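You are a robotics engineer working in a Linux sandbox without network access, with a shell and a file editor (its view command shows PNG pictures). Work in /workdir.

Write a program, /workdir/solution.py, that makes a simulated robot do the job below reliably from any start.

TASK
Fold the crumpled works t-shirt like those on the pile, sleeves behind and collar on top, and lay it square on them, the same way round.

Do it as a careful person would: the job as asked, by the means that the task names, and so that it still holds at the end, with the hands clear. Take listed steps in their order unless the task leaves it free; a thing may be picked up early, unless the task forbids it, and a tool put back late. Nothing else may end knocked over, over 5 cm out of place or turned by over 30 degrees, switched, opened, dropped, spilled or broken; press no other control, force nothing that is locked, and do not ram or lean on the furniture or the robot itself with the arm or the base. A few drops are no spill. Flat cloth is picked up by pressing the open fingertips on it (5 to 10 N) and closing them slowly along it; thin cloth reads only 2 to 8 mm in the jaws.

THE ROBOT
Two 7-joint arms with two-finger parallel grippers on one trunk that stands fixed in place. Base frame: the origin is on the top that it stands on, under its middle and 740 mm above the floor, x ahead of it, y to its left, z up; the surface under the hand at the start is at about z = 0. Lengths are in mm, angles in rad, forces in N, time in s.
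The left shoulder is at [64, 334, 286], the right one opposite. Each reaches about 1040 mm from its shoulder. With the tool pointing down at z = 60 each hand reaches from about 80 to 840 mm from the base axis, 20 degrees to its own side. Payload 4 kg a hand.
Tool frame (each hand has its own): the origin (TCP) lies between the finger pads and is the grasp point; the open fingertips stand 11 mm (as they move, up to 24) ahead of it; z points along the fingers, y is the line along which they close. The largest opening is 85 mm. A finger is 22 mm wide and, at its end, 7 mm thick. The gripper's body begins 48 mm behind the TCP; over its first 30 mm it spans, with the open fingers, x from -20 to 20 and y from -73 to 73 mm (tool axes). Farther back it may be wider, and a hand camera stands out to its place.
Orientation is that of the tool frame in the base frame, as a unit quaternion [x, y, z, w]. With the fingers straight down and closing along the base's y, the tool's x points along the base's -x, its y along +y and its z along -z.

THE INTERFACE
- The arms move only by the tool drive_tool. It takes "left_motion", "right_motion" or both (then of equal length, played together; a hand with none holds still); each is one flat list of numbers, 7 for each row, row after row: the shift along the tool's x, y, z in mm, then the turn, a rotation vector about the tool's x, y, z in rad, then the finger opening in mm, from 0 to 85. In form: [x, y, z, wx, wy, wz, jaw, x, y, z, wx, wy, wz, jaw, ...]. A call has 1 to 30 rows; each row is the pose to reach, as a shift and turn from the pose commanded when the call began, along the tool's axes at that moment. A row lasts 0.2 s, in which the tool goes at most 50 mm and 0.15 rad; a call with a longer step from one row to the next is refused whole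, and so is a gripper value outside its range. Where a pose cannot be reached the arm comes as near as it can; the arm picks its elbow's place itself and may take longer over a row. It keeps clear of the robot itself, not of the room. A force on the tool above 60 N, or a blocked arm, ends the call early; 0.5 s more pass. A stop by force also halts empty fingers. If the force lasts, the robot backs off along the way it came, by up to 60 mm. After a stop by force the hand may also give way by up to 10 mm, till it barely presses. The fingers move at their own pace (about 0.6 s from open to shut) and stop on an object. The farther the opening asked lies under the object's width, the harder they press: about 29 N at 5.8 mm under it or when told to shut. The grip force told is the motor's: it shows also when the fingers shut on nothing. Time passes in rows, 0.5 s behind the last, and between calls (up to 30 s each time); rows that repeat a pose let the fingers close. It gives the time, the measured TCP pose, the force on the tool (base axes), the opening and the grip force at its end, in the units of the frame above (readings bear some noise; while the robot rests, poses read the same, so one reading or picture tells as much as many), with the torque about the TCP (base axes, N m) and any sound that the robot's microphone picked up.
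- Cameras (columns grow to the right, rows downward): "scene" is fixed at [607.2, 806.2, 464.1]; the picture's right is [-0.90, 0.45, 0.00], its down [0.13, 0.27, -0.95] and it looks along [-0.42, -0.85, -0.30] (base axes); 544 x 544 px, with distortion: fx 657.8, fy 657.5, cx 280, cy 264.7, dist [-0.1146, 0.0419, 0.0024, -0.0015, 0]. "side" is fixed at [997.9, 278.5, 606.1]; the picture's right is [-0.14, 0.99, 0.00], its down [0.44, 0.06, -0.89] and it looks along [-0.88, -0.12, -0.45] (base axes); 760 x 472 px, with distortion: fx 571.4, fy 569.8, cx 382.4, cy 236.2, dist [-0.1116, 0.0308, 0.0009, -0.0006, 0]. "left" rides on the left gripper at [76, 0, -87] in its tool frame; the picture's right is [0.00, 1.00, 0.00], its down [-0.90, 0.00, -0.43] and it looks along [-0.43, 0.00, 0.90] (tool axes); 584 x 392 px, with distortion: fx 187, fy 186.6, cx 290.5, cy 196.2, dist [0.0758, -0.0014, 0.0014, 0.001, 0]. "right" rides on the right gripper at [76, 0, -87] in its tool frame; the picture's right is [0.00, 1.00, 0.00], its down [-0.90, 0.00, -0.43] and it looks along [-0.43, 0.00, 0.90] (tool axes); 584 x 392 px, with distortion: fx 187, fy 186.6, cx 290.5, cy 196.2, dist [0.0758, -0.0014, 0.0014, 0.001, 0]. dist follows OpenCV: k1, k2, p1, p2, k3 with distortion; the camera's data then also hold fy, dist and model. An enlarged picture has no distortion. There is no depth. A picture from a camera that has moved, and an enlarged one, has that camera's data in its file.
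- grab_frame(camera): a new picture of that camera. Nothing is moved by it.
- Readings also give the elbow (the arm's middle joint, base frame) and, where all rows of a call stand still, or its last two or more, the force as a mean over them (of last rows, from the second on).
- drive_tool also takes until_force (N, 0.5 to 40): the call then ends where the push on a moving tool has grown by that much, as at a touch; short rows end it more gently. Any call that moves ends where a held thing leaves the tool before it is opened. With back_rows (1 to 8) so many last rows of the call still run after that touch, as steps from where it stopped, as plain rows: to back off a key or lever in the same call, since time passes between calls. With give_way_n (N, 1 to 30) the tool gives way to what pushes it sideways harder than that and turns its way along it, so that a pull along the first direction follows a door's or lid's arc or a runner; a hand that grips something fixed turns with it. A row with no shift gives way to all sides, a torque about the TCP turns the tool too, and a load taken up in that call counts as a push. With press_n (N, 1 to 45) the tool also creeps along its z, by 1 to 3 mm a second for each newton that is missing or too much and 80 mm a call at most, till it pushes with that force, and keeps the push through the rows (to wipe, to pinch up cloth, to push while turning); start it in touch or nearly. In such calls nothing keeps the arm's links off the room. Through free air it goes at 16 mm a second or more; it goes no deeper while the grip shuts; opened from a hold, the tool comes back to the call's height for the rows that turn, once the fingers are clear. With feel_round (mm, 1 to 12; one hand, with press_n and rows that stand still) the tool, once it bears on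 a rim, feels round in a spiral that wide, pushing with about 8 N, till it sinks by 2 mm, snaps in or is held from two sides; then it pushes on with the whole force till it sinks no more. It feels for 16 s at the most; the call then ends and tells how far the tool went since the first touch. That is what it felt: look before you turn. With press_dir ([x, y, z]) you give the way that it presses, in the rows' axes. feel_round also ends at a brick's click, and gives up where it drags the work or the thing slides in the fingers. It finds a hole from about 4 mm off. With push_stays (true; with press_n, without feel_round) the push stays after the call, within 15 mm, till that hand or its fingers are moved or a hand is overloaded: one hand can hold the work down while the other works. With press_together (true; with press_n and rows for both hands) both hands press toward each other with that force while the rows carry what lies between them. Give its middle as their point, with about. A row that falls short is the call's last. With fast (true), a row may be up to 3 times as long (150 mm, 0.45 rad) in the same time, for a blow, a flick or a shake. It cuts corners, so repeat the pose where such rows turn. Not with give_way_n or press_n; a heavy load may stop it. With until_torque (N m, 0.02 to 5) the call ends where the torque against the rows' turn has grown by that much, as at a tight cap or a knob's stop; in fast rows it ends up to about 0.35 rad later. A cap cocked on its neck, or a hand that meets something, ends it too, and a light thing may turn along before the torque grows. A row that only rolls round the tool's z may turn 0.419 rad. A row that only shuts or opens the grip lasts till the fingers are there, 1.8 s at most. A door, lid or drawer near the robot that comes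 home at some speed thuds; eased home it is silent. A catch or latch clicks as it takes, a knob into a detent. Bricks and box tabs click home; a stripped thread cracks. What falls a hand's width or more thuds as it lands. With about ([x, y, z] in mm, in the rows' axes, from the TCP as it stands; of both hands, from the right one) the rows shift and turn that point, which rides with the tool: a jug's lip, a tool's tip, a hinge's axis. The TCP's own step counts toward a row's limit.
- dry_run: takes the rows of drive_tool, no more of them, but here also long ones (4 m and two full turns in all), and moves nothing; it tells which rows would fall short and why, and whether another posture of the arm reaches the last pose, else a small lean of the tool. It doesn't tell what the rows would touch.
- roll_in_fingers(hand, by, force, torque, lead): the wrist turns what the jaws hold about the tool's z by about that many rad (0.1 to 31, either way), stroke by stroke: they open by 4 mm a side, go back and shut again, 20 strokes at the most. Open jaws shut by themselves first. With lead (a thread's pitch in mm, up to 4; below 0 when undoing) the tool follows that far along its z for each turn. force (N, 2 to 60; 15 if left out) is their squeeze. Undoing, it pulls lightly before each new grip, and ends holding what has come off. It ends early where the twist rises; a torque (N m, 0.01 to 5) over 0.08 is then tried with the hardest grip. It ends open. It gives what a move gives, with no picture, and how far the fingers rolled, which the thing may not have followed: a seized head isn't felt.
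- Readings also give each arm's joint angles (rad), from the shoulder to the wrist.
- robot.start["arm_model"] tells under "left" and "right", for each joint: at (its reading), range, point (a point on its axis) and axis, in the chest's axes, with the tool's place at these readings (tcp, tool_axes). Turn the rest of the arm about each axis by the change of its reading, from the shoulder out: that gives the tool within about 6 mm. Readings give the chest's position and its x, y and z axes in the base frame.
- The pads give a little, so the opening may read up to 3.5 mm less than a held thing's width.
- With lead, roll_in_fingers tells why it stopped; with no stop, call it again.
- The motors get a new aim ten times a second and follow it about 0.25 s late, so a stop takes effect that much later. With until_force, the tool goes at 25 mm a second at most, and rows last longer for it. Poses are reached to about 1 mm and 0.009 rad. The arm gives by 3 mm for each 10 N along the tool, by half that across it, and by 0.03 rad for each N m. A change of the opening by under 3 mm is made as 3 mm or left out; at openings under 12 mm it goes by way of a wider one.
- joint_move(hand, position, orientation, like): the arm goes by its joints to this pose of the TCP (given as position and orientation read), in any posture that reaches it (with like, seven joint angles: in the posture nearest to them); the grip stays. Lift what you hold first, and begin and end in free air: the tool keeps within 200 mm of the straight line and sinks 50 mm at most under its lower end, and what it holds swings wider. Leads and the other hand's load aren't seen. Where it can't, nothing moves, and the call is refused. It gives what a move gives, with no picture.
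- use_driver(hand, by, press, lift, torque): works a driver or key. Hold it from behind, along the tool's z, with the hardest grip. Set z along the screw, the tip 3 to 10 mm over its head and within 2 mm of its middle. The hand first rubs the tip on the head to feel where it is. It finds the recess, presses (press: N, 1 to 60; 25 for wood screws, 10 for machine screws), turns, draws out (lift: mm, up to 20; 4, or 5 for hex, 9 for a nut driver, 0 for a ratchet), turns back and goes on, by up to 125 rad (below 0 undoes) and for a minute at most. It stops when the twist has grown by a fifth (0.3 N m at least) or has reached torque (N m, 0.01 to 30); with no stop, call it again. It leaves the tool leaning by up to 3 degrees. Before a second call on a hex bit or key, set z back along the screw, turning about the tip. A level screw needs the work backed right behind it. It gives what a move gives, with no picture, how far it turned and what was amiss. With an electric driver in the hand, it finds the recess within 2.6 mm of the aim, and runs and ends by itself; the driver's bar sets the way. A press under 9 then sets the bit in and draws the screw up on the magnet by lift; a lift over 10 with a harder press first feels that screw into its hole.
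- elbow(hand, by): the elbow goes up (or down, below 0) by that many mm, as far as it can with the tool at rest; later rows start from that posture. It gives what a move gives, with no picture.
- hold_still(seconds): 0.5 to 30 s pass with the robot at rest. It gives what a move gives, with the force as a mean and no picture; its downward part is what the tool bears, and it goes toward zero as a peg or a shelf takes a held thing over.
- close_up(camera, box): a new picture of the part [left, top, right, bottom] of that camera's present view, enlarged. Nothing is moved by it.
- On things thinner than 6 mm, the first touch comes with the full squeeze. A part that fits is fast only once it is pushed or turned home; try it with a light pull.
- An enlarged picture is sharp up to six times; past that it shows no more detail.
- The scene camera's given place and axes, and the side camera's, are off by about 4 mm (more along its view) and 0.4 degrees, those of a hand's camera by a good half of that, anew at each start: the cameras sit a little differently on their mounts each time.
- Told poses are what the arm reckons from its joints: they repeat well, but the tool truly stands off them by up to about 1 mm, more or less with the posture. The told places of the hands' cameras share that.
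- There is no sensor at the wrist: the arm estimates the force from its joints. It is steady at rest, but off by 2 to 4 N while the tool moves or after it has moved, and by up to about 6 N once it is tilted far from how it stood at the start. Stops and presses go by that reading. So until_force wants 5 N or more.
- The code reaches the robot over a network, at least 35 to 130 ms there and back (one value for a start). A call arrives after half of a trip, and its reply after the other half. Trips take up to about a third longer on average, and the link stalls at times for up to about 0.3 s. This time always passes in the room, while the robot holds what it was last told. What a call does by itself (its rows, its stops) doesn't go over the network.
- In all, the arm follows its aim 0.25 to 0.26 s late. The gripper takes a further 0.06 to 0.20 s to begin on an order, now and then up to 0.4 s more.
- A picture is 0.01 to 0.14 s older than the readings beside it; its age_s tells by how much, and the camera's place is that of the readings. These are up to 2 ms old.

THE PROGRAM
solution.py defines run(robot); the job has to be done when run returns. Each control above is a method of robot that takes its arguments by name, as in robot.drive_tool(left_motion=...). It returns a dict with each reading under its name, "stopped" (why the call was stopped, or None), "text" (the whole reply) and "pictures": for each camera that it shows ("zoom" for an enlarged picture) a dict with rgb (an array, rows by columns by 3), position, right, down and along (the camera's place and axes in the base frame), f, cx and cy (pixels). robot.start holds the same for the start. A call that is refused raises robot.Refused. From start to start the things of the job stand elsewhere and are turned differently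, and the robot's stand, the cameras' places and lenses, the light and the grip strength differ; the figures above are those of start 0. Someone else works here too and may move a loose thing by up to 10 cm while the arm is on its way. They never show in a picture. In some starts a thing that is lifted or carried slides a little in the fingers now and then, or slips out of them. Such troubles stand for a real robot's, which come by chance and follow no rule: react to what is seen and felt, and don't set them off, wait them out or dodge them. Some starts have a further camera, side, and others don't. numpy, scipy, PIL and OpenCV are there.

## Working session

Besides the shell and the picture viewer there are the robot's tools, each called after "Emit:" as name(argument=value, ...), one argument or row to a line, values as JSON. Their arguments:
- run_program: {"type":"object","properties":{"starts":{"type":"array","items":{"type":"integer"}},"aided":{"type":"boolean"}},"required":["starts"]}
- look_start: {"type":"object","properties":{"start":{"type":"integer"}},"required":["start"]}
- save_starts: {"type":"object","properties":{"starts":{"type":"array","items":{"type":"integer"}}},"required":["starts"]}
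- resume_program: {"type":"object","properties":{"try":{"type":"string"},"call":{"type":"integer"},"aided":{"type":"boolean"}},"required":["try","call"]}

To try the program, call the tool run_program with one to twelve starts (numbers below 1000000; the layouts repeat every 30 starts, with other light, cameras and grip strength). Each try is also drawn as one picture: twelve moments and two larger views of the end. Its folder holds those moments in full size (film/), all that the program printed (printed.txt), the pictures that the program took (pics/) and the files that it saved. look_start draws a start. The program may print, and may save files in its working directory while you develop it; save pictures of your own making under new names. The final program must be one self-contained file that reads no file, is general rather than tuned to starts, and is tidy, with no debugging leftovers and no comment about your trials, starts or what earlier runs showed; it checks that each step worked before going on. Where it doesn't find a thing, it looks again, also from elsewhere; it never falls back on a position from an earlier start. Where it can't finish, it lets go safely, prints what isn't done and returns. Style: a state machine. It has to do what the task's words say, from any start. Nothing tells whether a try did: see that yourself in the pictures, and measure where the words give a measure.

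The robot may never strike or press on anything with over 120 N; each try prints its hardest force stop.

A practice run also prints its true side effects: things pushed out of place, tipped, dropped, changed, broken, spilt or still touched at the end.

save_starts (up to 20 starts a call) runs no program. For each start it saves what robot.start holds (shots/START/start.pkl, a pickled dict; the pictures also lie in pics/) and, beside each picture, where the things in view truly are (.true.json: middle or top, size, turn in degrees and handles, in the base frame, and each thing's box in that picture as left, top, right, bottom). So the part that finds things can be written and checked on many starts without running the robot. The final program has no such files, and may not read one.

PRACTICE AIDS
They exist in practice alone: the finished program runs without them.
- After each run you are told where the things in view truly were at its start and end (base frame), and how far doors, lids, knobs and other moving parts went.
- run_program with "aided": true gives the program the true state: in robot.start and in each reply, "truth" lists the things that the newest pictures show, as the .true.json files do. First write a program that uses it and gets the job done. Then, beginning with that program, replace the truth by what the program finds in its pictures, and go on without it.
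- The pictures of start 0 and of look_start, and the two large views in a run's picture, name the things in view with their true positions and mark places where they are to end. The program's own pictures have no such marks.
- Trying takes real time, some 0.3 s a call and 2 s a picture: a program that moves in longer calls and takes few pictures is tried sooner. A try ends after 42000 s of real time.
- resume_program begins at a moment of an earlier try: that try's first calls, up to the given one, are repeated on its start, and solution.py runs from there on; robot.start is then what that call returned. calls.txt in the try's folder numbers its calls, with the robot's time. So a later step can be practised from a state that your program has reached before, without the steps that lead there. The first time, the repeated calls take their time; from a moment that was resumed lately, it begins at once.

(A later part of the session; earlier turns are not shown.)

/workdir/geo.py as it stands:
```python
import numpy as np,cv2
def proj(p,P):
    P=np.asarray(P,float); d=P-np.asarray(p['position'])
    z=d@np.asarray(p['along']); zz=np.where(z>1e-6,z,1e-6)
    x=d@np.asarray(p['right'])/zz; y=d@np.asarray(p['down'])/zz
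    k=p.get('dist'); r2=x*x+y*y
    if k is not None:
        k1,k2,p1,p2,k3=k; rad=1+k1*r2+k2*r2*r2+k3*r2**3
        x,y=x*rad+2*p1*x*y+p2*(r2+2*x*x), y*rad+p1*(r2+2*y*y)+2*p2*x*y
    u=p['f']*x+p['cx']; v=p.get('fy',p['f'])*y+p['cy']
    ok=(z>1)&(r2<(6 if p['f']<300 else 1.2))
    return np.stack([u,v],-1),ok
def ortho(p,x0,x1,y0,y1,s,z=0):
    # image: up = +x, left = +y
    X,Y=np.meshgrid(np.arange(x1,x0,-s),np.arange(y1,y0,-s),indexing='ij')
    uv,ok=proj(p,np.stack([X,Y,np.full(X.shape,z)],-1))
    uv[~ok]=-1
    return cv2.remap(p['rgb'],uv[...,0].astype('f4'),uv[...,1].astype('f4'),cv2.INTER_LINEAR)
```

```bash
cd /workdir; cat sim/mock.py; cat sim/cloth.py; cat sim/jit.py | head -80
```

```text
import sys,os,time,pickle,copy,numpy as np,cv2
H=os.path.dirname(os.path.abspath(__file__)); sys.path[:0]=[H,H+'/..',H+'/../src']
from scipy.spatial.transform import Rotation as Rot
from cloth import *
from base0 import Arm
from geo import proj
A=np.array; Z=A([0,0,1.])
PILE={0:(600,426,45),1:(671,497,45),2:(565,391,45),7:(530,356,45),9:(565,320,45),10:(127,-576,-90),14:(177,-626,-90),16:(426,-459,-45),20:(-356,530,135),23:(459,285,45),26:(494,249,45),29:(123,626,90)}
for k,l in {0:(3,17),1:(4,5,6,19,22),2:(21,),7:(8,11,12,13,15,18,24,27),14:(25,28)}.items():
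    for i in l: PILE[i]=PILE[k]
def tipoff(j): return 24-13*(j/85)**2.2
def segd(a,b,c,d):
    e1,e2,q=b-a,d-c,a-c; aa,bb,cc,dd,ee=(e1*e1).sum(-1)+1e-9,(e1*e2).sum(-1),(e2*e2).sum(-1)+1e-9,(e1*q).sum(-1),(e2*q).sum(-1)
    u=np.clip((bb*ee-cc*dd)/(aa*cc-bb*bb+1e-6),0,1); w=np.clip((bb*u+ee)/cc,0,1); u=np.clip((bb*w-dd)/aa,0,1)
    return np.linalg.norm(q+u[...,None]*e1-w[...,None]*e2,axis=-1)
MAST=[(A([0,0,0.]),A([0,0,60.]),47),(A([-90,0,105.]),A([75,0,105.]),24),(A([-10,0,110.]),A([-185,0,740.]),17),(A([-185,0,740.]),A([-170,0,950.]),17)]
def tube(a,b,r,n=8):
    d=b-a+1e-3; L=np.linalg.norm(d); d/=L; u=np.cross(d,[.3,.5,.8]); u/=np.linalg.norm(u); w=np.cross(d,u); t=np.arange(n)*2*np.pi/n; ring=np.outer(np.cos(t),u)+np.outer(np.sin(t),w)
    rs=[(-.9*r,0.),(-.6*r,.75*r)]+[(x,r) for x in np.linspace(0,L,int(L/40)+2)]+[(L+.6*r,.75*r),(L+.9*r,0.)]
    V=np.vstack([a+d*x+ring*q for x,q in rs]); i=np.arange(n); j=(i+1)%n
    return V,np.vstack([np.c_[i,j,j+n]+k*n for k in range(len(rs)-1)]+[np.c_[i,j+n,i+n]+k*n for k in range(len(rs)-1)])
def crossings(c):
    from scipy.spatial import cKDTree
    x=c.x[:,:3].astype(float); P=cKDTree(x[c.E].mean(1)).sparse_distance_matrix(cKDTree(x[c.T].mean(1)),40,output_type='ndarray'); E,T=c.E[P['i']],c.T[P['j']]
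    ok=~(E[:,:,None]==T[:,None,:]).any((1,2)); E,T=E[ok],T[ok]; o=x[E[:,0]]; d=x[E[:,1]]-o; e1=x[T[:,1]]-x[T[:,0]]; e2=x[T[:,2]]-x[T[:,0]]; h=np.cross(d,e2); f=1/((e1*h).sum(1)+1e-12); w=o-x[T[:,0]]
    u=f*(w*h).sum(1); q=np.cross(w,e1); v=f*(d*q).sum(1); t=f*(e2*q).sum(1); return int(((u>0)&(v>0)&(u+v<1)&(t>0)&(t<1)).sum())
def heap(seed,kw):
    f=f'{H}/heap_{seed}_{int(sum(np.ravel(np.hstack([np.ravel(v) for v in kw.get("G",GEO).values()]))**2))}_{kw.get("sp",27)}.npy'
    if os.path.exists(f): return np.load(f)
    c=Cloth(**kw); rs=np.random.RandomState(seed); box=A([mkbox((0,0,-50),0,(3000,3000,50),.9)]); c.x[:,2]+=5
    i=c.corners[3]; c.x[:,:2]-=c.x[i,:2]; c.im[i]=0
    for k in range(1050):
        c.v[i,:3]=[0,0,400] if k<250 else [0,0,0] if k<400 else [200*np.cos(k/20+seed),200*np.sin(k/20+seed),-250] if k<740 else np.clip((A([260,0,120 if k<820 else 4])+c.x[:,:3].mean(0)*[1,1,0]-c.x[i,:3])*5,-250,250)
        if k>950: c.im[i]=1
        if 250<k<400: c.v*=np.float32(.95)
        c.advance(box,None)
        if k%100==0: print(k,crossings(c),end='; ')
    x=c.x.copy(); x[:,:2]-=x[:,:2].mean(0); np.save(f,x); return x
class Refused(Exception): pass
class Mock:
    Refused=Refused
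    def __init__(s,start,seed=0,out='/tmp/mock',aided=False,kw={}):
        import sheet; os.chdir(H+'/..'); d=sheet.load(start%30); s.out=out; os.makedirs(out,exist_ok=True); s.aided=aided; s.rs=np.random.RandomState(seed+start)
        s.arm={h:Arm(d['arm_model'][h],A(d['chest position'])) for h in('left','right')}; s.q={h:a.q0.copy() for h,a in s.arm.items()}; s.qa=copy.deepcopy(s.q)
        s.cmd={h:a.fk(a.q0)[:2] for h,a in s.arm.items()}; s.jaw={h:85. for h in s.arm}; s.jc=dict(s.jaw); s.held={h:None for h in s.arm}; s.F={h:np.zeros(3) for h in s.arm}
        x,y,a=PILE[start%30]; s.o=A([x,y,0.]); s.a=np.radians(a); s.U=A([np.cos(s.a),np.sin(s.a),0]); s.V=np.cross(Z,s.U); s.pile=s.o.copy(); s.pa=s.a+np.radians(1)
        s.c=Cloth(**kw); t=[t for t in sheet.truth(start%30) if t['name']=='works t-shirt'][0]; x=heap(seed,kw)
        x[:,:3]=Rot.from_euler('z',np.angle(complex(*(A(t['own_corners'][3])-t['centre'])[:2])/complex(*x[s.c.corners[3],:2]))).apply(x[:,:3])+[*t['centre'][:2],0]; s.c.x[:]=x
        s.t=0.; s.cams={k:{a:b for a,b in p.items() if a!='rgb'} for k,p in d['pictures'].items()}; s.rays={}; s.warn={}; s.film=[]; s.n=0; s.prev=None; s.pen={h:0. for h in s.arm}; s.calm=100; s.armed={h:True for h in s.arm}
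        s.slip=None
        s.start=s.reply(); s.start['arm_model']=d['arm_model']; s.start['pictures']={k:s.picture(k) for k in s.cams}; s.cpu=time.process_time(); os.chdir(out)
    def caps(s):
        out=list(MAST)
        for h,a in s.arm.items():
            p,R,P,_=a.fk(s.qa[h]); T=lambda *v:p+R@A(v,float); j=s.jaw[h]/2
            out+=[(P[0]*[1,1,0],P[1],46),(P[1],P[3],48),(P[3],P[5],42),(P[5],T(0,0,-95),42),(T(0,-j*.5-25,-62),T(0,j*.5+25,-62),19),(T(30,0,-105),T(76,0,-97),19),(T(-52,-30,-150),T(-52,30,-150),20),
                  (T(0,j+9,-45),T(0,j+5,tipoff(2*j)-8),8),(T(0,-j-9,-45),T(0,-j-5,tipoff(2*j)-8),8)]
        return [A(x,float) for x in zip(*out)]
    def support(s,p):
        q=p-s.pile; U=A([np.cos(s.pa),np.sin(s.pa),0])
        if abs(q@U)<143 and abs(q@np.cross(Z,U))<186: return 37.
        q=p-s.o; return 0. if -1125<q@s.U<475 and -227<q@s.V<523 else -740.
    def note(s,k,v):
        if v<0 and (k not in s.warn or v<s.warn[k]-10): s.warn[k]=v; print(f'!! t={s.t:.1f} {k} {v:.0f}')
    def tick(s):
        c=s.c; s.t+=.01; pose={}
        for h,a in s.arm.items():
            s.qa[h]=s.qa[h]+(s.q[h]-s.qa[h])*.07; p,R=pose[h]=a.fk(s.qa[h])[:2]; j0=s.jaw[h]
            s.jaw[h]=j=j0+np.clip(max(s.jc[h],3.+min(len(s.held[h][0])*.3,8) if s.held[h] else 0)-j0,-1.4,1.4)
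            if s.jc[h]<10 and j<j0 and s.held[h] is None and s.armed[h]:
                s.armed[h]=False; L=(c.x[:,:3]-p)@R; tip=tipoff(j)+7; ins=lambda L,w:(abs(L[:,0])<w)&(abs(L[:,1])<j/2+4)&(L[:,2]>-30)&(L[:,2]<tip)
                ids=set(np.nonzero(ins(L,14))[0])
                for w in([1/3]*3,[.5,.5,0],[0,.5,.5],[.5,0,.5]):
                    for t in c.T[ins(np.einsum('k,ikj->ij',A(w),L[c.T]),8)]:
                        if not ids&set(t): ids.add(t[np.argmin(abs(L[t,0])+.3*abs(L[t,1])+np.maximum(L[t,2]-tip,0))])
                ids=A([i for i in ids if c.im[i]>0],int)
                if len(ids): s.held[h]=(ids,L[ids],j); c.im[ids]=0
            if s.jc[h]>=10: s.armed[h]=True
            if s.held[h] and s.jc[h]>=10 and j>s.held[h][2]*0+14 and j>j0: c.im[s.held[h][0]]=1; s.held[h]=None
            if s.held[h]:
                ids,L,js=s.held[h]; k=max(j/js,.3); L=L*[1,k,1]; L[:,2]-=(1-k)*np.maximum(min(js/2,25)-abs(L[:,1])/k,0)*.7*(L[:,2]>8)
                w=p+L@R.T; w[:,2]=np.maximum(w[:,2],np.minimum(c.x[ids,2],s.support(p)+1.3)); c.v[ids,:3]=(w-c.x[ids,:3])*100
            tips=[p+R@A([x,y*(j/2+3),tipoff(j)]) for x in(-11,11) for y in(-1,1)]; lo=min(tips,key=lambda t:t[2]); sup=s.support(lo)
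            if sup>0 and lo[2]<28:
                U=A([np.cos(s.pa),np.sin(s.pa),0]); V=np.cross(Z,U); q=lo-s.pile; du,dv=143-abs(q@U),186-abs(q@V); s.pile-=U*np.sign(q@U)*du if du<dv else V*np.sign(q@V)*dv; sup=0
            s.pen[h]=max(0,sup+2-lo[2]); s.F[h]=s.F[h]*.8+.2*(Z*s.pen[h]*3.3+(c.force[s.held[h][0]].sum(0) if s.held[h] and hasattr(c,'force') else 0))
        a,b,r=s.caps(); vel=(a+b)*50-s.prev if s.prev is not None else 0*a; s.prev=(a+b)*50
        if round(s.t*100)%10==0:
            for k,h in((4,'left'),(13,'right')):
                i=np.arange(k+1,k+9); o=np.r_[0:4,(13 if k==4 else 4):(22 if k==4 else 13)]; D=segd(a[i,None],b[i,None],a[o],b[o])-r[i,None]-r[o]
                s.note(h+' vs robot',D.min()); s.note(h+' vs own base',(segd(a[i[2:]],b[i[2:]],a[k],b[k])-r[i[2:]]-r[k]).min())
                pts=np.vstack([a[i]+(b[i]-a[i])*t for t in np.linspace(0,1,5)]); rr=np.tile(r[i],5); v=(pts-s.o)@s.V; u=(pts-s.o)@s.U
                s.note(h+' vs panel',np.where((u>-1160)&(u<510),np.maximum(abs(v-520)-25,pts[:,2]-460)-rr,9).min())
                s.note(h+' vs table',min(p[2]-q-s.support(p) for p,q in zip(pts,rr) if q>10)); s.note(h+' tip force',12-s.pen[h])
        near=(np.linalg.norm(vel,axis=1)>2)&((np.minimum(a,b)-r[:,None]-20<c.x[:,:3].max(0))&(np.maximum(a,b)+r[:,None]+20>c.x[:,:3].min(0))).all(1)
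        moving=np.abs(c.v).max()>15 or (near.any() and (segd(c.x[::3,None,:3],c.x[::3,None,:3],a[near],b[near])-r[near]).min()<35)
        s.calm=0 if moving else s.calm+1
        if s.calm<30:
            box=A([mkbox(s.o-325*s.U+148*s.V-20*Z,s.a,(800,375,20),.4),mkbox(s.pile+10*Z,s.pa,(143,186,27),.6),mkbox(s.o-325*s.U+543*s.V+230*Z,s.a,(800,20,230),.3),mkbox((0,0,-790),0,(3000,3000,50),.5)])
            m=r>10; c.advance(box,(a[m],b[m],vel[m],r[m]))
        if s.t>=len(s.film)*1.: s.film.append((c.x[:,:3].copy(),a,b,r,s.pile.copy(),s.t))
    def wait(s,t):
        for _ in range(int(round(t*100))): s.tick()
    def enter(s): s.wait(min(30,time.process_time()-s.cpu)+.1)
    def leave(s,d): s.cpu=time.process_time(); return d
    def truth(s):
        x=s.c.x[:,:3].astype(float); return [dict(name='works t-shirt',centre=x.mean(0).round().tolist(),own_corners=x[s.c.corners].round().tolist(),neck=x[s.c.neck].round().tolist(),top_z=x[:,2].max(),lies_open=0),
            dict(name='folded works t-shirt',centre=[*s.pile[:2].round().tolist(),29.],yaw=round(np.degrees(s.pa)))]
    def reply(s,stopped=None,text=''):
        d={'stopped':stopped,'text':text,'time':round(s.t,1),'pictures':{},'chest position':[0,0,285.9]}
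        for h,a in s.arm.items():
            p,R,P,_=a.fk(s.qa[h]); d.update({h+'_position':(p+Z*s.pen[h]).round(1).tolist(),h+'_orientation':Rot.from_matrix(R).as_quat().round(3).tolist(),h+'_ft_force':(s.F[h]+s.rs.normal(0,.7,3)).round(1).tolist(),h+'_width':round(s.jaw[h],1),h+'_grasp_force':0,h+'_joint angles':s.qa[h].round(3).tolist(),h+'_elbow':P[3].round().tolist()})
        if s.aided: d['truth']=s.truth()
        return d
    def solve(s,h,p,R,q):
        a=s.arm[h]; q,_=a.ik(p,R,q,up=True,n=17); t,Rr=a.fk(q)[:2]; return q,max(np.linalg.norm(t-p),Rot.from_matrix(R@Rr.T).magnitude()*100)
    def drive_tool(s,left_motion=None,right_motion=None,until_force=None,press_n=None,fast=False,**kw):
        M={h:A(m,float).reshape(-1,7) for h,m in(('left',left_motion),('right',right_motion)) if m is not None}; k=3 if fast else 1
        if len({len(m) for m in M.values()})>1: raise Refused('unequal')
        for m in M.values():
            r=Rot.from_rotvec(np.vstack([np.zeros(3),m[:,3:6]]))
            if len(m)>30 or np.linalg.norm(np.diff(np.vstack([np.zeros(3),m[:,:3]]),axis=0),axis=1).max()>50*k or (r[:-1].inv()*r[1:]).magnitude().max()>.15*k or m[:,6].min()<0 or m[:,6].max()>85: raise Refused('step too long')
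        s.enter(); base=dict(s.cmd); stop=None; text=''; F0={h:s.F[h].copy() for h in M}; creep={h:0. for h in M}
        for i in range(len(next(iter(M.values())))):
            q0=dict(s.q); q1={}; dur=.2; short=False
            for h,m in M.items():
                p0,R0=base[h]; p,R=p0+R0@m[i,:3],R0@Rot.from_rotvec(m[i,3:6]).as_matrix(); dist=np.linalg.norm(p+R[:,2]*creep[h]-s.cmd[h][0])
                if press_n: creep[h]+=np.clip((press_n-s.F[h][2])/3.3,-8,4)
                p=p+R[:,2]*creep[h]; q1[h],e=s.solve(h,p,R,s.q[h])
                if e>6: short=True; text=f'{h} falls short by {e:.0f} in row {i}'; print('!! t=%.1f'%s.t,text,q1[h].round(2)); p,R=s.arm[h].fk(q1[h])[:2]
                if dist<.5 and abs(m[i,6]-s.jc[h])>3: dur=max(dur,.4+abs(m[i,6]-s.jaw[h])/140)
                s.cmd[h]=(p,R); s.jc[h]=m[i,6]; dur=max(dur,np.abs(q1[h]-q0[h]).max()/(1.2*k),dist/25 if until_force else 0)
            n=int(round(dur*100))
            for t in range(n):
                for h in M: s.q[h]=q0[h]+(q1[h]-q0[h])*(t+1)/n
                s.tick()
                if any(np.linalg.norm(s.F[h]-F0[h])>(until_force or 60) for h in M): stop='force'; break
            if stop:
                for h in M: s.q[h]=s.qa[h].copy(); s.cmd[h]=s.arm[h].fk(s.q[h])[:2]
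            if stop or short: break
        s.wait(.5); return s.leave(s.reply(stop,text))
    def joint_move(s,hand,position,orientation,like=None):
        s.enter(); R=Rot.from_quat(orientation).as_matrix(); q,e=s.solve(hand,A(position,float),R,s.q[hand] if like is None else like)
        if e>4: s.cpu=time.process_time(); raise Refused('no way')
        q0=s.q[hand]; n=int(max(1,np.abs(q-q0).max()/.9)*100)
        for t in range(n): s.q[hand]=q0+(q-q0)*(t+1)/n; s.tick()
        s.cmd[hand]=(A(position,float),R); s.wait(.5); return s.leave(s.reply())
    def hold_still(s,seconds): s.enter(); s.wait(seconds); return s.leave(s.reply())
    def camera(s,k):
        p=dict(s.cams[k])
        if k in s.arm:
            t,R=s.arm[k].fk(s.qa[k])[:2]; p.update(position=t+R@[76,0,-87],right=R[:,1],down=R@[-.9023,0,-.431],along=R@[-.431,0,.9023])
        return p
    def draw(s,p,W,Hh,state=None):
        key=(W,Hh,p['f'],p['cx'],p['cy'])
        if key not in s.rays:
            uv=np.stack(np.meshgrid(np.arange(W),np.arange(Hh)),-1).reshape(-1,1,2).astype('f4'); K=A([[p['f'],0,p['cx']],[0,p.get('fy',p['f']),p['cy']],[0,0,1]])
            r=cv2.undistortPointsIter(uv,K,A(p.get('dist',np.zeros(5)),float),None,None,(3,40,1e-6)).reshape(Hh,W,2)
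            if len(s.rays)>8: s.rays={}
            s.rays[key]=r
        r=s.rays[key]; D=(r[...,:1]*p['right']+r[...,1:]*p['down']+p['along']).astype('f4'); o=A(p['position']); im=np.zeros((Hh,W,3),'f4')+[200,200,195]; dep=np.full((Hh,W),1e5)
        def plane(n,d,test,col):
            t=(d-o@n)/(D@n+1e-9); P=o+D*t[...,None]-s.o; m=(t>0)&(t<dep)&test(P@s.U,P@s.V,P[...,2]); dep[m]=t[m]; im[m]=col
        plane(Z,-740,lambda u,v,z:abs(u)<6000,(88,125,108)); plane(Z,0,lambda u,v,z:(u>-1125)&(u<475)&(v>-227)&(v<523),(165,155,128))
        plane(s.V,s.o@s.V+523,lambda u,v,z:(u>-1125)&(u<475)&(z>0)&(z<460),(155,165,160)); plane(s.V,s.o@s.V+521,lambda u,v,z:(u>-560)&(u<-90)&(z>370)&(z<440),(45,75,150))
        x,a,b,rr,pile=state[:5] if state else (s.c.x[:,:3],*s.caps(),s.pile); c=s.c; Vs=[x]; Ts=[c.T]; col=[np.tile([58,85,145],(len(c.T),1))]; n=len(x)
        for i in range(len(a)):
            V,T=tube(a[i],b[i],rr[i]*(.85 if i>3 and (i-4)%9>2 else 1)); Vs.append(V); Ts.append(T+n); n+=len(V); col.append(np.tile((50,52,68) if i<4 else (205,205,205) if (i-4)%9<3 else (40,40,40),(len(T),1)))
        U=A([np.cos(s.pa),np.sin(s.pa),0]); Vv=np.cross(Z,U); gu,gv=np.meshgrid(np.r_[-143,np.linspace(-143,143,21),143],np.r_[-1,np.linspace(-1,1,15),1]); top=np.where(abs(gu)>85,186-(abs(gu)-85)*.33,186-20*np.sqrt(np.maximum(0,1-(gu/85)**2)))
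        gv=np.where(gv>0,gv*top,gv*186); gz=np.zeros(gu.shape); gz[1:-1,1:-1]=37; V=(pile+gu[...,None]*U+gv[...,None]*Vv+gz[...,None]*Z).reshape(-1,3); i=(np.arange(16)[:,None]*23+np.arange(22)).ravel()
        T=np.vstack([np.c_[i,i+1,i+24],np.c_[i,i+24,i+23]]); Vs.append(V); Ts.append(T+n); col.append(np.tile([58,85,145],(len(T),1)))
        V=np.vstack(Vs); T=np.vstack(Ts); col=np.vstack(col); uv,ok=proj(p,V); z=(V-o)@p['along']; zb,tid,bc=render(np.c_[uv,np.where(ok&(z>12),1/np.maximum(z,1),-1)],T,W,Hh)
< truncated lines 173-282 >
...*j]; i1=E[2*j+1]; D=x[i0]-x[i1]; l=sqrt(dot(D,D))+1e-6; a=im[i0]; b=im[i1]; N=D/l; c=l-rest[j]; s=al
            if c<0.: s=ac
            D=N*((c+ed*s*dot(N,D-x0[i0]+x0[i1]))/((a+b)*(1.+ed*s)+s))
            x[i0]-=D*a; x[i1]+=D*b; re[i0]-=D; re[i1]+=D
        for j in range(nc):
            i0=ci[4*j]; i1=ci[4*j+1]; i2=ci[4*j+2]; i3=ci[4*j+3]; N=cd[3*j]; W=cd[3*j+1]
            k0=lane(W,0); k1=lane(W,1); k2=lane(W,2); k3=lane(W,3)
            D=k0*x[i0]+k1*x[i1]+k2*x[i2]+k3*x[i3]; pen=h-dot(D,N)
            if pen>0.:
                dp=D-(k0*x0[i0]+k1*x0[i1]+k2*x0[i2]+k3*x0[i3]); a=dot(dp,N); pen=min(pen,max(-a,0.)+0.15); dp=dp-N*a
                D=N*pen-dp*min(1.,mus*pen/(sqrt(dot(dp,dp))+1e-9)); W=cd[3*j+2]
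                x[i0]+=D*lane(W,0); x[i1]+=D*lane(W,1); x[i2]+=D*lane(W,2); x[i3]+=D*lane(W,3)
        for j in range(ncap):
            i=capi[2*j]; i1=capi[2*j+1]*4; p=x[i]; ov=cap[i1+2]*dt; A=cap[i1]+ov*k; e1=cap[i1+1]; mu=0.3
            D=p-A; D=D-e1*min(max(dot(D,e1)/(dot(e1,e1)+1e-6),0.),1.); l=sqrt(dot(D,D))+1e-6; pen=min(cap[i1+3]-l,0.5)
            if pen>0. and im[i]>0.:
                N=D/l
'''+ind(FRIC,16)+'''
                x[i]=p
        for j in range(nbox):
            A=box[5*j]; e1=box[5*j+1]; e2=cross(Z,e1); H=box[5*j+2]; mu=box[5*j+3]; ov=box[5*j+4]*dt; A=A+ov*k; top=lane(A+H,2)+h
            for i in range(nv):
                p=x[i]
                if lane(p,2)>top: continue
                q=p-A; q=vec(dot(q,e1),dot(q,e2),lane(q,2),0.); D=H-abs(q)+0.5*h; pen=min(min(lane(D,0),lane(D,1)),lane(D,2))
                if pen>0. and im[i]>0.:
                    if pen==lane(D,2): N=Z*lane(q,2)
                    elif pen==lane(D,0): N=e1*lane(q,0)
                    else: N=e2*lane(q,1)
                    N=N/sqrt(dot(N,N)); pen=min(pen,1.)
'''+ind(FRIC,20)+'''
                    x[i]=p
        for i in range(nv):
            v[i]=(x[i]-x0[i])*idt
    return nc
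''')
raster=C('''
def f(V:F,T:I,n:i,W:i,H:i,zb:S,tid:I,bc:F):
    for t in range(n):
        a=V[T[3*t]]; b=V[T[3*t+1]]; c=V[T[3*t+2]]; lo=min(min(a,b),c); hi=max(max(a,b),c)
        if lane(lo,2)<=0.: continue
        x0=int(max(lane(lo,0),0.)); x1=int(min(lane(hi,0)+1.,W*1.)); y0=int(max(lane(lo,1),0.)); y1=int(min(lane(hi,1)+1.,H*1.))
        X=vec(lane(a,0),lane(b,0),lane(c,0),0.); Y=vec(lane(a,1),lane(b,1),lane(c,1),0.); Zi=vec(lane(a,2),lane(b,2),lane(c,2),0.); O=vec(1.,1.,1.,0.)
        ar=dot(cross(X,Y),O)
        if abs(ar)<1e-4: continue
        for y in range(y0,y1):
            for x in range(x0,x1):
                w=cross(X-O*x,Y-O*y)/ar
                if anygt(-1e-5,w)!=0: continue
                z=dot(w,Zi); k=y*W+x
                if z>zb[k]:
                    zb[k]=z; tid[k]=t; bc[k]=w*Zi/z
    return 0
''')
def pad(a): return np.ascontiguousarray(np.c_[np.clip(a,-1e9,1e9),np.zeros(len(a))],'f4')
GEO=dict(neck=(85,0),sh=(240,-50),tip=(400,-140),cuff=(335,-300),pit=(265,-265),hem=(265,-740),nf=85,nb=22)
def pattern(G,sp):
    def seg(a,b): a,b=np.array(a,float),np.array(b,float); n=max(1,round(np.linalg.norm(b-a)/sp)); return [a+(b-a)*i/n for i in range(n)]
    pts=[];key={};tris=[];panel=[]
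    for side in(0,1):
        half=[]
        for a,b,seam in(('neck','sh',1),('sh','tip',1),('tip','cuff',0),('cuff','pit',1),('pit','hem',1)):
            half+=[(p,seam or i==0) for i,p in enumerate(seg(G[a],G[b]))]
        half.append((np.array(G['hem'],float),1)); M=np.array([-1,1])
        B=half+[(p,0) for p in seg(G['hem'],G['hem']*M)[1:]]+[(p*M,s) for p,s in half[::-1]]
        dp=G['nb'] if side else G['nf']; n=7 if side else 9
        B+=[(np.array([-G['neck'][0]*np.cos(t),-dp*np.sin(t)]),0) for t in np.linspace(0,np.pi,n+1)[1:-1]]
        poly=np.array([p for p,_ in B],'f4'); rs=np.random.RandomState(side)
        for r,y in enumerate(np.arange(G['hem'][1],0,sp*.866)):
            for x in np.arange(-20,21)*sp+(r+side)%2*sp/2:
                p=np.array([x,y])+rs.uniform(-.12,.12,2)*sp
                if cv2.pointPolygonTest(poly,tuple(p),True)>.55*sp: B.append((p,0))
        ids=[]
        for p,s in B:
            k=(round(p[0],2),round(p[1],2),-1 if s else side)
            if k not in key: key[k]=len(pts); pts.append([p[0],p[1],0 if s else (1,-1)[side]])
            ids.append(key[k])
        P=np.array([p for p,_ in B]); ids=np.array(ids)
        for t in Delaunay(P).simplices:
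            u,w=P[t[1]]-P[t[0]],P[t[2]]-P[t[0]]; ar=u[0]*w[1]-u[1]*w[0]
            if abs(ar)>20 and cv2.pointPolygonTest(poly,tuple(P[t].mean(0)),True)>1:
                if all(pts[i][2]==0 for i in ids[t]) and side: continue
                tris.append(ids[t if (ar>0)!=bool(side) else t[::-1]]); panel.append(side)
    return np.array(pts),np.array(tris,'i4'),np.array(panel)
class Cloth:
    def __init__(s,G=GEO,sp=27,bend=17.,h=3.3,mu=.6,seam=.1,stiff=150.,mass=.18):
        s.G=G; s.uv,s.T,s.panel=pattern(G,sp); s.n=n=len(s.uv); X=s.uv[:,:2]; ed={}
        for k,t in enumerate(s.T):
            for i in range(3): ed.setdefault(tuple(sorted((t[i],t[(i+1)%3]))),[]).append((t[(i+2)%3],k))
        s.E=np.array(list(ed),'i4'); s.rest=np.linalg.norm(X[s.E[:,0]]-X[s.E[:,1]],axis=1).astype('f4')
        cr=lambda a,b:a[...,0]*b[...,1]-a[...,1]*b[...,0]
        ar=abs(cr(X[s.T[:,1]]-X[s.T[:,0]],X[s.T[:,2]]-X[s.T[:,0]]))/2; s.area=ar.sum(); av=s.area/n; s.m=mass/n
        cot=lambda a,b:a@b/abs(cr(a,b)); Bi=[];Bk=[]
        for (a,b),o in ed.items():
            if len(o)!=2: continue
            (c,t1),(d,t2)=o; e0=X[b]-X[a]; c1,c2,c3,c4=cot(e0,X[c]-X[a]),cot(e0,X[d]-X[a]),cot(-e0,X[c]-X[b]),cot(-e0,X[d]-X[b])
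            k=bend**3*9810/av*3/(ar[t1]+ar[t2])/3*(seam if s.panel[t1]!=s.panel[t2] else 1)
            Bi.append([a,b,c,d]); Bk.append(np.array([c3+c4,c1+c2,-c1-c3,-c2-c4])*np.sqrt(k))
        s.Bi=np.array(Bi,'i4'); s.Bk=np.array(Bk,'f4'); s.dt=5e-4; s.h=h
        al=s.m/stiff/s.dt**2
        s.P=np.array([s.dt,h,mu,al,3e-3,.6,2.3,1.5,1e-3,al*6],'f4')
        s.x=pad(s.uv*[1,1,1.6]); s.v=np.zeros_like(s.x); s.x0=s.x.copy(); s.im=np.ones(n,'f4'); s.re=s.v.copy()
        s.vt=np.zeros(4*100000,'i4'); s.ee=np.zeros(4*200000,'i4'); s.ci=np.zeros(4*40000,'i4'); s.cd=np.zeros((3*40000,4),'f4')
        near=lambda p:int(np.argmin(np.linalg.norm(X-p,axis=1)+(s.uv[:,2]>0)*50)); M=np.array([-1,1])
        s.corners=[near(G['hem']*M),near(G['hem']),near(G['tip']*M),near(G['tip'])]; s.neck=near([0,-G['nb']]); s.k=0
    def normals(s):
        x=s.x[:,:3]; f=np.cross(x[s.T[:,1]]-x[s.T[:,0]],x[s.T[:,2]]-x[s.T[:,0]])
        N=np.stack([np.bincount(s.T.ravel(),np.repeat(f[:,k],3),s.n) for k in range(3)],1); return N/(np.linalg.norm(N,axis=1)[:,None]+1e-9)
    def advance(s,box,caps,nsub=20):
        """box: rows of 5 vec4; caps: (A,B,vel,r) arrays"""
        x=s.x; T=nsub*s.dt; P=np.array([s.h+3.5,T*1.2],'f4'); ax=int(np.argmax(x.var(0)))
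        if s.k%3==0 or not hasattr(s,'nrm'): s.nrm=pad(s.normals())
        s.k+=1; dv=(s.v-s.v.mean(0))*np.float32(T); xl=x+np.minimum(dv,0); xh=x+np.maximum(dv,0); m=np.float32(P[0]/2)
        lo=np.minimum(xl[s.E[:,0]],xl[s.E[:,1]])-m; hi=np.maximum(xh[s.E[:,0]],xh[s.E[:,1]])+m; o=np.argsort(lo[:,ax]); lo=lo[o]; hi=hi[o]
        nee=broad_ee(x,lo,hi,lo[:,ax].copy(),hi[:,ax].copy(),s.E[o],len(o),s.ee,200000,s.v,P)
        m=np.float32(P[0]+np.percentile(np.abs(dv).max(1),95)); a,b,c=s.T.T
        lo=np.minimum(np.minimum(xl[a],xl[b]),xl[c])-m; hi=np.maximum(np.maximum(xh[a],xh[b]),xh[c])+m; o=np.argsort(x[:,ax]).astype('i4'); xs=x[o]; k=xs[:,ax].copy()
        nvt=broad_vt(x,lo,hi,np.searchsorted(k,lo[:,ax]).astype('i4'),np.searchsorted(k,hi[:,ax]).astype('i4'),s.T,len(s.T),xs,o,s.vt,100000,s.v,P)
        cap=np.zeros((4,4),'f4'); capi=np.zeros((0,2),'i4')
        if caps is not None:
            A,B,V,r=caps; ok=((np.minimum(A,B)-r[:,None]-15<x[:,:3].max(0))&(np.maximum(A,B)+r[:,None]+15>x[:,:3].min(0))).all(1)
            if ok.any():
                A,B,V,r=[t[ok].astype('f4') for t in(A,B,V,r)]; e=B-A; D=x[:,None,:3]-A; t=np.clip(np.einsum('ijk,jk->ij',D,e)/((e*e).sum(1)+1e-6),0,1)
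                D-=t[...,None]*e; capi=np.ascontiguousarray(np.argwhere(np.einsum('ijk,ijk->ij',D,D)<(r+12)**2),'i4')
                cap=np.ascontiguousarray(np.stack([pad(A),pad(e),pad(V),np.repeat(r[:,None],4,1)],1),'f4')
        s.re[:]=0
        s.nc=step(x,s.x0,s.v,s.im,s.n,s.nrm,s.E,s.rest,len(s.E),s.Bi,s.Bk,len(s.Bi),s.vt,nvt,s.ee,nee,s.ci,s.cd,s.P,nsub,box,len(box),cap,capi,len(capi),s.re)
        s.force=s.re[:,:3]*(s.m/s.dt**2/nsub/1000); s.stat=(nvt,nee,s.nc)
def mkbox(c,yaw,half,mu,vel=(0,0,0)): return np.array([[*c,0],[np.cos(yaw),np.sin(yaw),0,0],[*half,0],[mu]*4,[*vel,0]],'f4')
def render(V,T,W,H):
    zb=np.zeros(W*H,'f4'); tid=np.full(W*H,-1,'i4'); bc=np.zeros((W*H,4),'f4'); raster(pad(V),np.ascontiguousarray(T,'i4'),len(T),W,H,zb,tid,bc)
    return zb.reshape(H,W),tid.reshape(H,W),bc.reshape(H,W,4)[...,:3]
def quick(c,az=0,el=0,size=400,span=1100,ctr=None):
    x=c.x[:,:3]; f=np.array([np.cos(az)*np.cos(el),np.sin(az)*np.cos(el),np.sin(el)]); r=np.array([-np.sin(az),np.cos(az),0]); d=np.cross(r,f)
    q=x-((x.min(0)+x.max(0))/2 if ctr is None else ctr); k=size/span
    zb,tid,bc=render(np.c_[q@r*k+size/2,q@d*k+size/2,5000+q@f],c.T,size,size)
    N=(c.normals()[c.T[tid]]*bc[...,None]).sum(-2); sh=.25+.75*np.abs(N@(f*.8+r*.4-d*.45)); col=np.array([[210,120,60],[150,150,60]])[c.panel[tid]]
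    return np.where(tid[...,None]>=0,col*sh[...,None],225).clip(0,255).astype('u1')
if __name__=='__main__':
    import time
    c=Cloth(); print(c.n,len(c.T),len(c.E),c.area); box=np.array([mkbox((0,0,-50),0,(2000,2000,50),.4)]); c.x[:,2]+=5; ims=[]
    t=time.time(); i=c.corners[3]; c.im[i]=0
    for k in range(1200):
        c.v[i,:3]=[0,0,0] if k<50 else [-100,-100,300] if k<380 else [0,0,0] if k<600 else [0,0,-300] if k<890 else [0,0,0]
        if k==900: c.im[i]=1
        c.advance(box,None)
        if k%150==149 or k==40: print(k,c.stat,round(time.time()-t,1),c.x[c.corners,2].round(),c.force[i].round(2),np.abs(c.v).mean()); ims.append(quick(c,0,.3 if k>100 else 1.5))
    cv2.imwrite('../v/a.png',np.vstack([np.hstack(ims[:4]),np.hstack(ims[4:8])]))
"""Tiny Python-subset -> x86-64 compiler. Floats are 4-lane vectors (scalars are broadcast).
arg kinds: F (float32 n x 4), S (float32 scalars), I (int32), i (int)."""
import ast,inspect,textwrap,struct,mmap,ctypes,numpy as np
G=[0,1,2,6,8,9,10,11]; RSP=4; RBX=3
class C:
    def __init__(s,src):
        s.b=bytearray(); s.var={}; s.top=0; s.pool=np.zeros((256,4),'f4'); s.np=0; s.cs={}; s.lab=[]; s.fix=[]; s.loops=[]
        fn=ast.parse(textwrap.dedent(src)).body[0]; s.kinds=[a.annotation.id if isinstance(a.annotation,ast.Name) else a.annotation.value for a in fn.args.args]
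        s.e(0x53,0x48,0x81,0xEC); s.b+=struct.pack('<i',8192)
        s.e(0x48,0xBB); s.b+=struct.pack('<Q',s.pool.ctypes.data)
        for k,a in enumerate(fn.args.args):
            s.gm(0x8B,0,7,8*k); s.gm(0x89,0,RSP,s.slot(a.arg,s.kinds[k]))
        s.end=s.L()
        for st in fn.body: s.st(st)
        s.at(s.end); s.e(0x48,0x81,0xC4); s.b+=struct.pack('<i',8192); s.e(0x5B,0xC3)
        for p,l in s.fix: s.b[p:p+4]=struct.pack('<i',s.lab[l]-p-4)
        s.m=mmap.mmap(-1,len(s.b),prot=7); s.m.write(s.b)
        s.f=ctypes.CFUNCTYPE(ctypes.c_int64,ctypes.c_void_p)(ctypes.addressof(ctypes.c_char.from_buffer(s.m)))
    def __call__(s,*a):
        assert len(a)==len(s.kinds)
        for x,k in zip(a,s.kinds):
            if k!='i': assert x.flags.c_contiguous and x.dtype==('i4' if k=='I' else 'f4'),(k,x.dtype)
        t=np.array([x if k=='i' else x.ctypes.data for x,k in zip(a,s.kinds)],'i8'); return s.f(t.ctypes.data)
    def e(s,*x): s.b+=bytes(x)
    def L(s): s.lab.append(None); return len(s.lab)-1
    def at(s,l): s.lab[l]=len(s.b)
    def j(s,cc,l): s.e(*((0xE9,) if cc is None else (0x0F,0x80+cc))); s.fix.append((len(s.b),l)); s.b+=bytes(4)
    def slot(s,n,t):
        if n not in s.var: s.var[n]=(s.top,t); s.top+=16
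        assert s.var[n][1]==t,n
        return s.var[n][0]
    def mem(s,r,b,d):
        s.e(0x80|(r&7)<<3|(b&7))
        if b&7==4: s.e(0x24)
        s.b+=struct.pack('<i',d)
    def gm(s,op,r,b,d,w=1): s.e(0x40|w<<3|(r>>3)<<2|b>>3,*(op if isinstance(op,tuple) else(op,))); s.mem(r,b,d)
    def gr(s,op,r,b): s.e(0x48|(r>>3)<<2|b>>3,*(op if isinstance(op,tuple) else(op,)),0xC0|(r&7)<<3|b&7)
    def vx(s,op,r,v,rm,pp=0,mm=1,w=0,imm=None):
        b=rm[0] if isinstance(rm,tuple) else rm
        s.e(0xC4,(~r>>3&1)<<7|64|(~b>>3&1)<<5|mm,w<<7|(~v&15)<<3|pp,op)
        if isinstance(rm,tuple): s.mem(r,*rm)
        else: s.e(0xC0|(r&7)<<3|b&7)
        if imm is not None: s.e(imm)
    def const(s,v):
        if v not in s.cs:
            s.cs[v]=s.np
            if v=='abs': s.pool.view('u4')[s.np]=0x7fffffff
            else: s.pool[s.np]=v
            s.np+=1
        return (RBX,16*s.cs[v])
    def ty(s,n):
        if isinstance(n,ast.Constant): return 'i' if isinstance(n.value,int) else 'f'
        if isinstance(n,ast.Name): return s.var[n.id][1]
        if isinstance(n,ast.Subscript): return 'i' if s.var[n.value.id][1]=='I' else 'f'
        if isinstance(n,ast.BinOp): return 'f' if 'f' in(s.ty(n.left),s.ty(n.right)) else 'i'
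        if isinstance(n,ast.UnaryOp): return s.ty(n.operand)
        return 'i' if n.func.id in('int','anygt') else 'f'
    def addr(s,n,g):
        o,k=s.var[n.value.id]; ix=n.slice; d=0; sz=16 if k=='F' else 4
        if isinstance(ix,ast.Constant): s.gm(0x8B,G[g],RSP,o); return (G[g],ix.value*sz),k
        if isinstance(ix,ast.BinOp) and isinstance(ix.op,ast.Add) and isinstance(ix.right,ast.Constant): d=ix.right.value*sz; ix=ix.left
        s.ie(ix,g,15); s.gr(0xC1,4,G[g]); s.e(4 if k=='F' else 2); s.gm(0x03,G[g],RSP,o); return (G[g],d),k
    def ie(s,n,g,x=0):
        r=G[g]; assert s.ty(n)=='i',ast.unparse(n)
        if isinstance(n,ast.Constant): s.gr(0xC7,0,r); s.b+=struct.pack('<i',n.value)
        elif isinstance(n,ast.Name): s.gm(0x8B,r,RSP,s.var[n.id][0])
        elif isinstance(n,ast.Subscript): a,_=s.addr(n,g); s.gm(0x63,r,*a)
        elif isinstance(n,ast.UnaryOp): s.ie(n.operand,g,x); s.gr(0xF7,3,r)
        elif isinstance(n,ast.BinOp):
            s.ie(n.left,g,x); t=type(n.op)
            if t in(ast.LShift,ast.RShift): s.gr(0xC1,4 if t is ast.LShift else 7,r); s.e(n.right.value); return
            s.ie(n.right,g+1,x); s.gr({ast.Add:3,ast.Sub:0x2B,ast.Mult:(0x0F,0xAF),ast.BitAnd:0x23,ast.BitOr:0x0B}[t],r,G[g+1])
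        elif n.func.id=='int': s.fe(n.args[0],x,g); s.vx(0x2C,r,0,x,pp=2,w=1)
        else: s.fe(n.args[0],x,g); s.fe(n.args[1],x+1,g); s.vx(0xC2,x,x+1,x,imm=1); s.vx(0x50,r,0,x)
    def op(s,n,x,g):
        if isinstance(n,ast.Constant): return s.const(float(n.value))
        if isinstance(n,ast.Name) and s.ty(n)=='f': return (RSP,s.var[n.id][0])
        s.fe(n,x,g); return x
    def fe(s,n,x,g):
        if isinstance(n,ast.Constant) or(isinstance(n,ast.Name) and s.ty(n)=='f'): s.vx(0x10,x,0,s.op(n,x,g))
```

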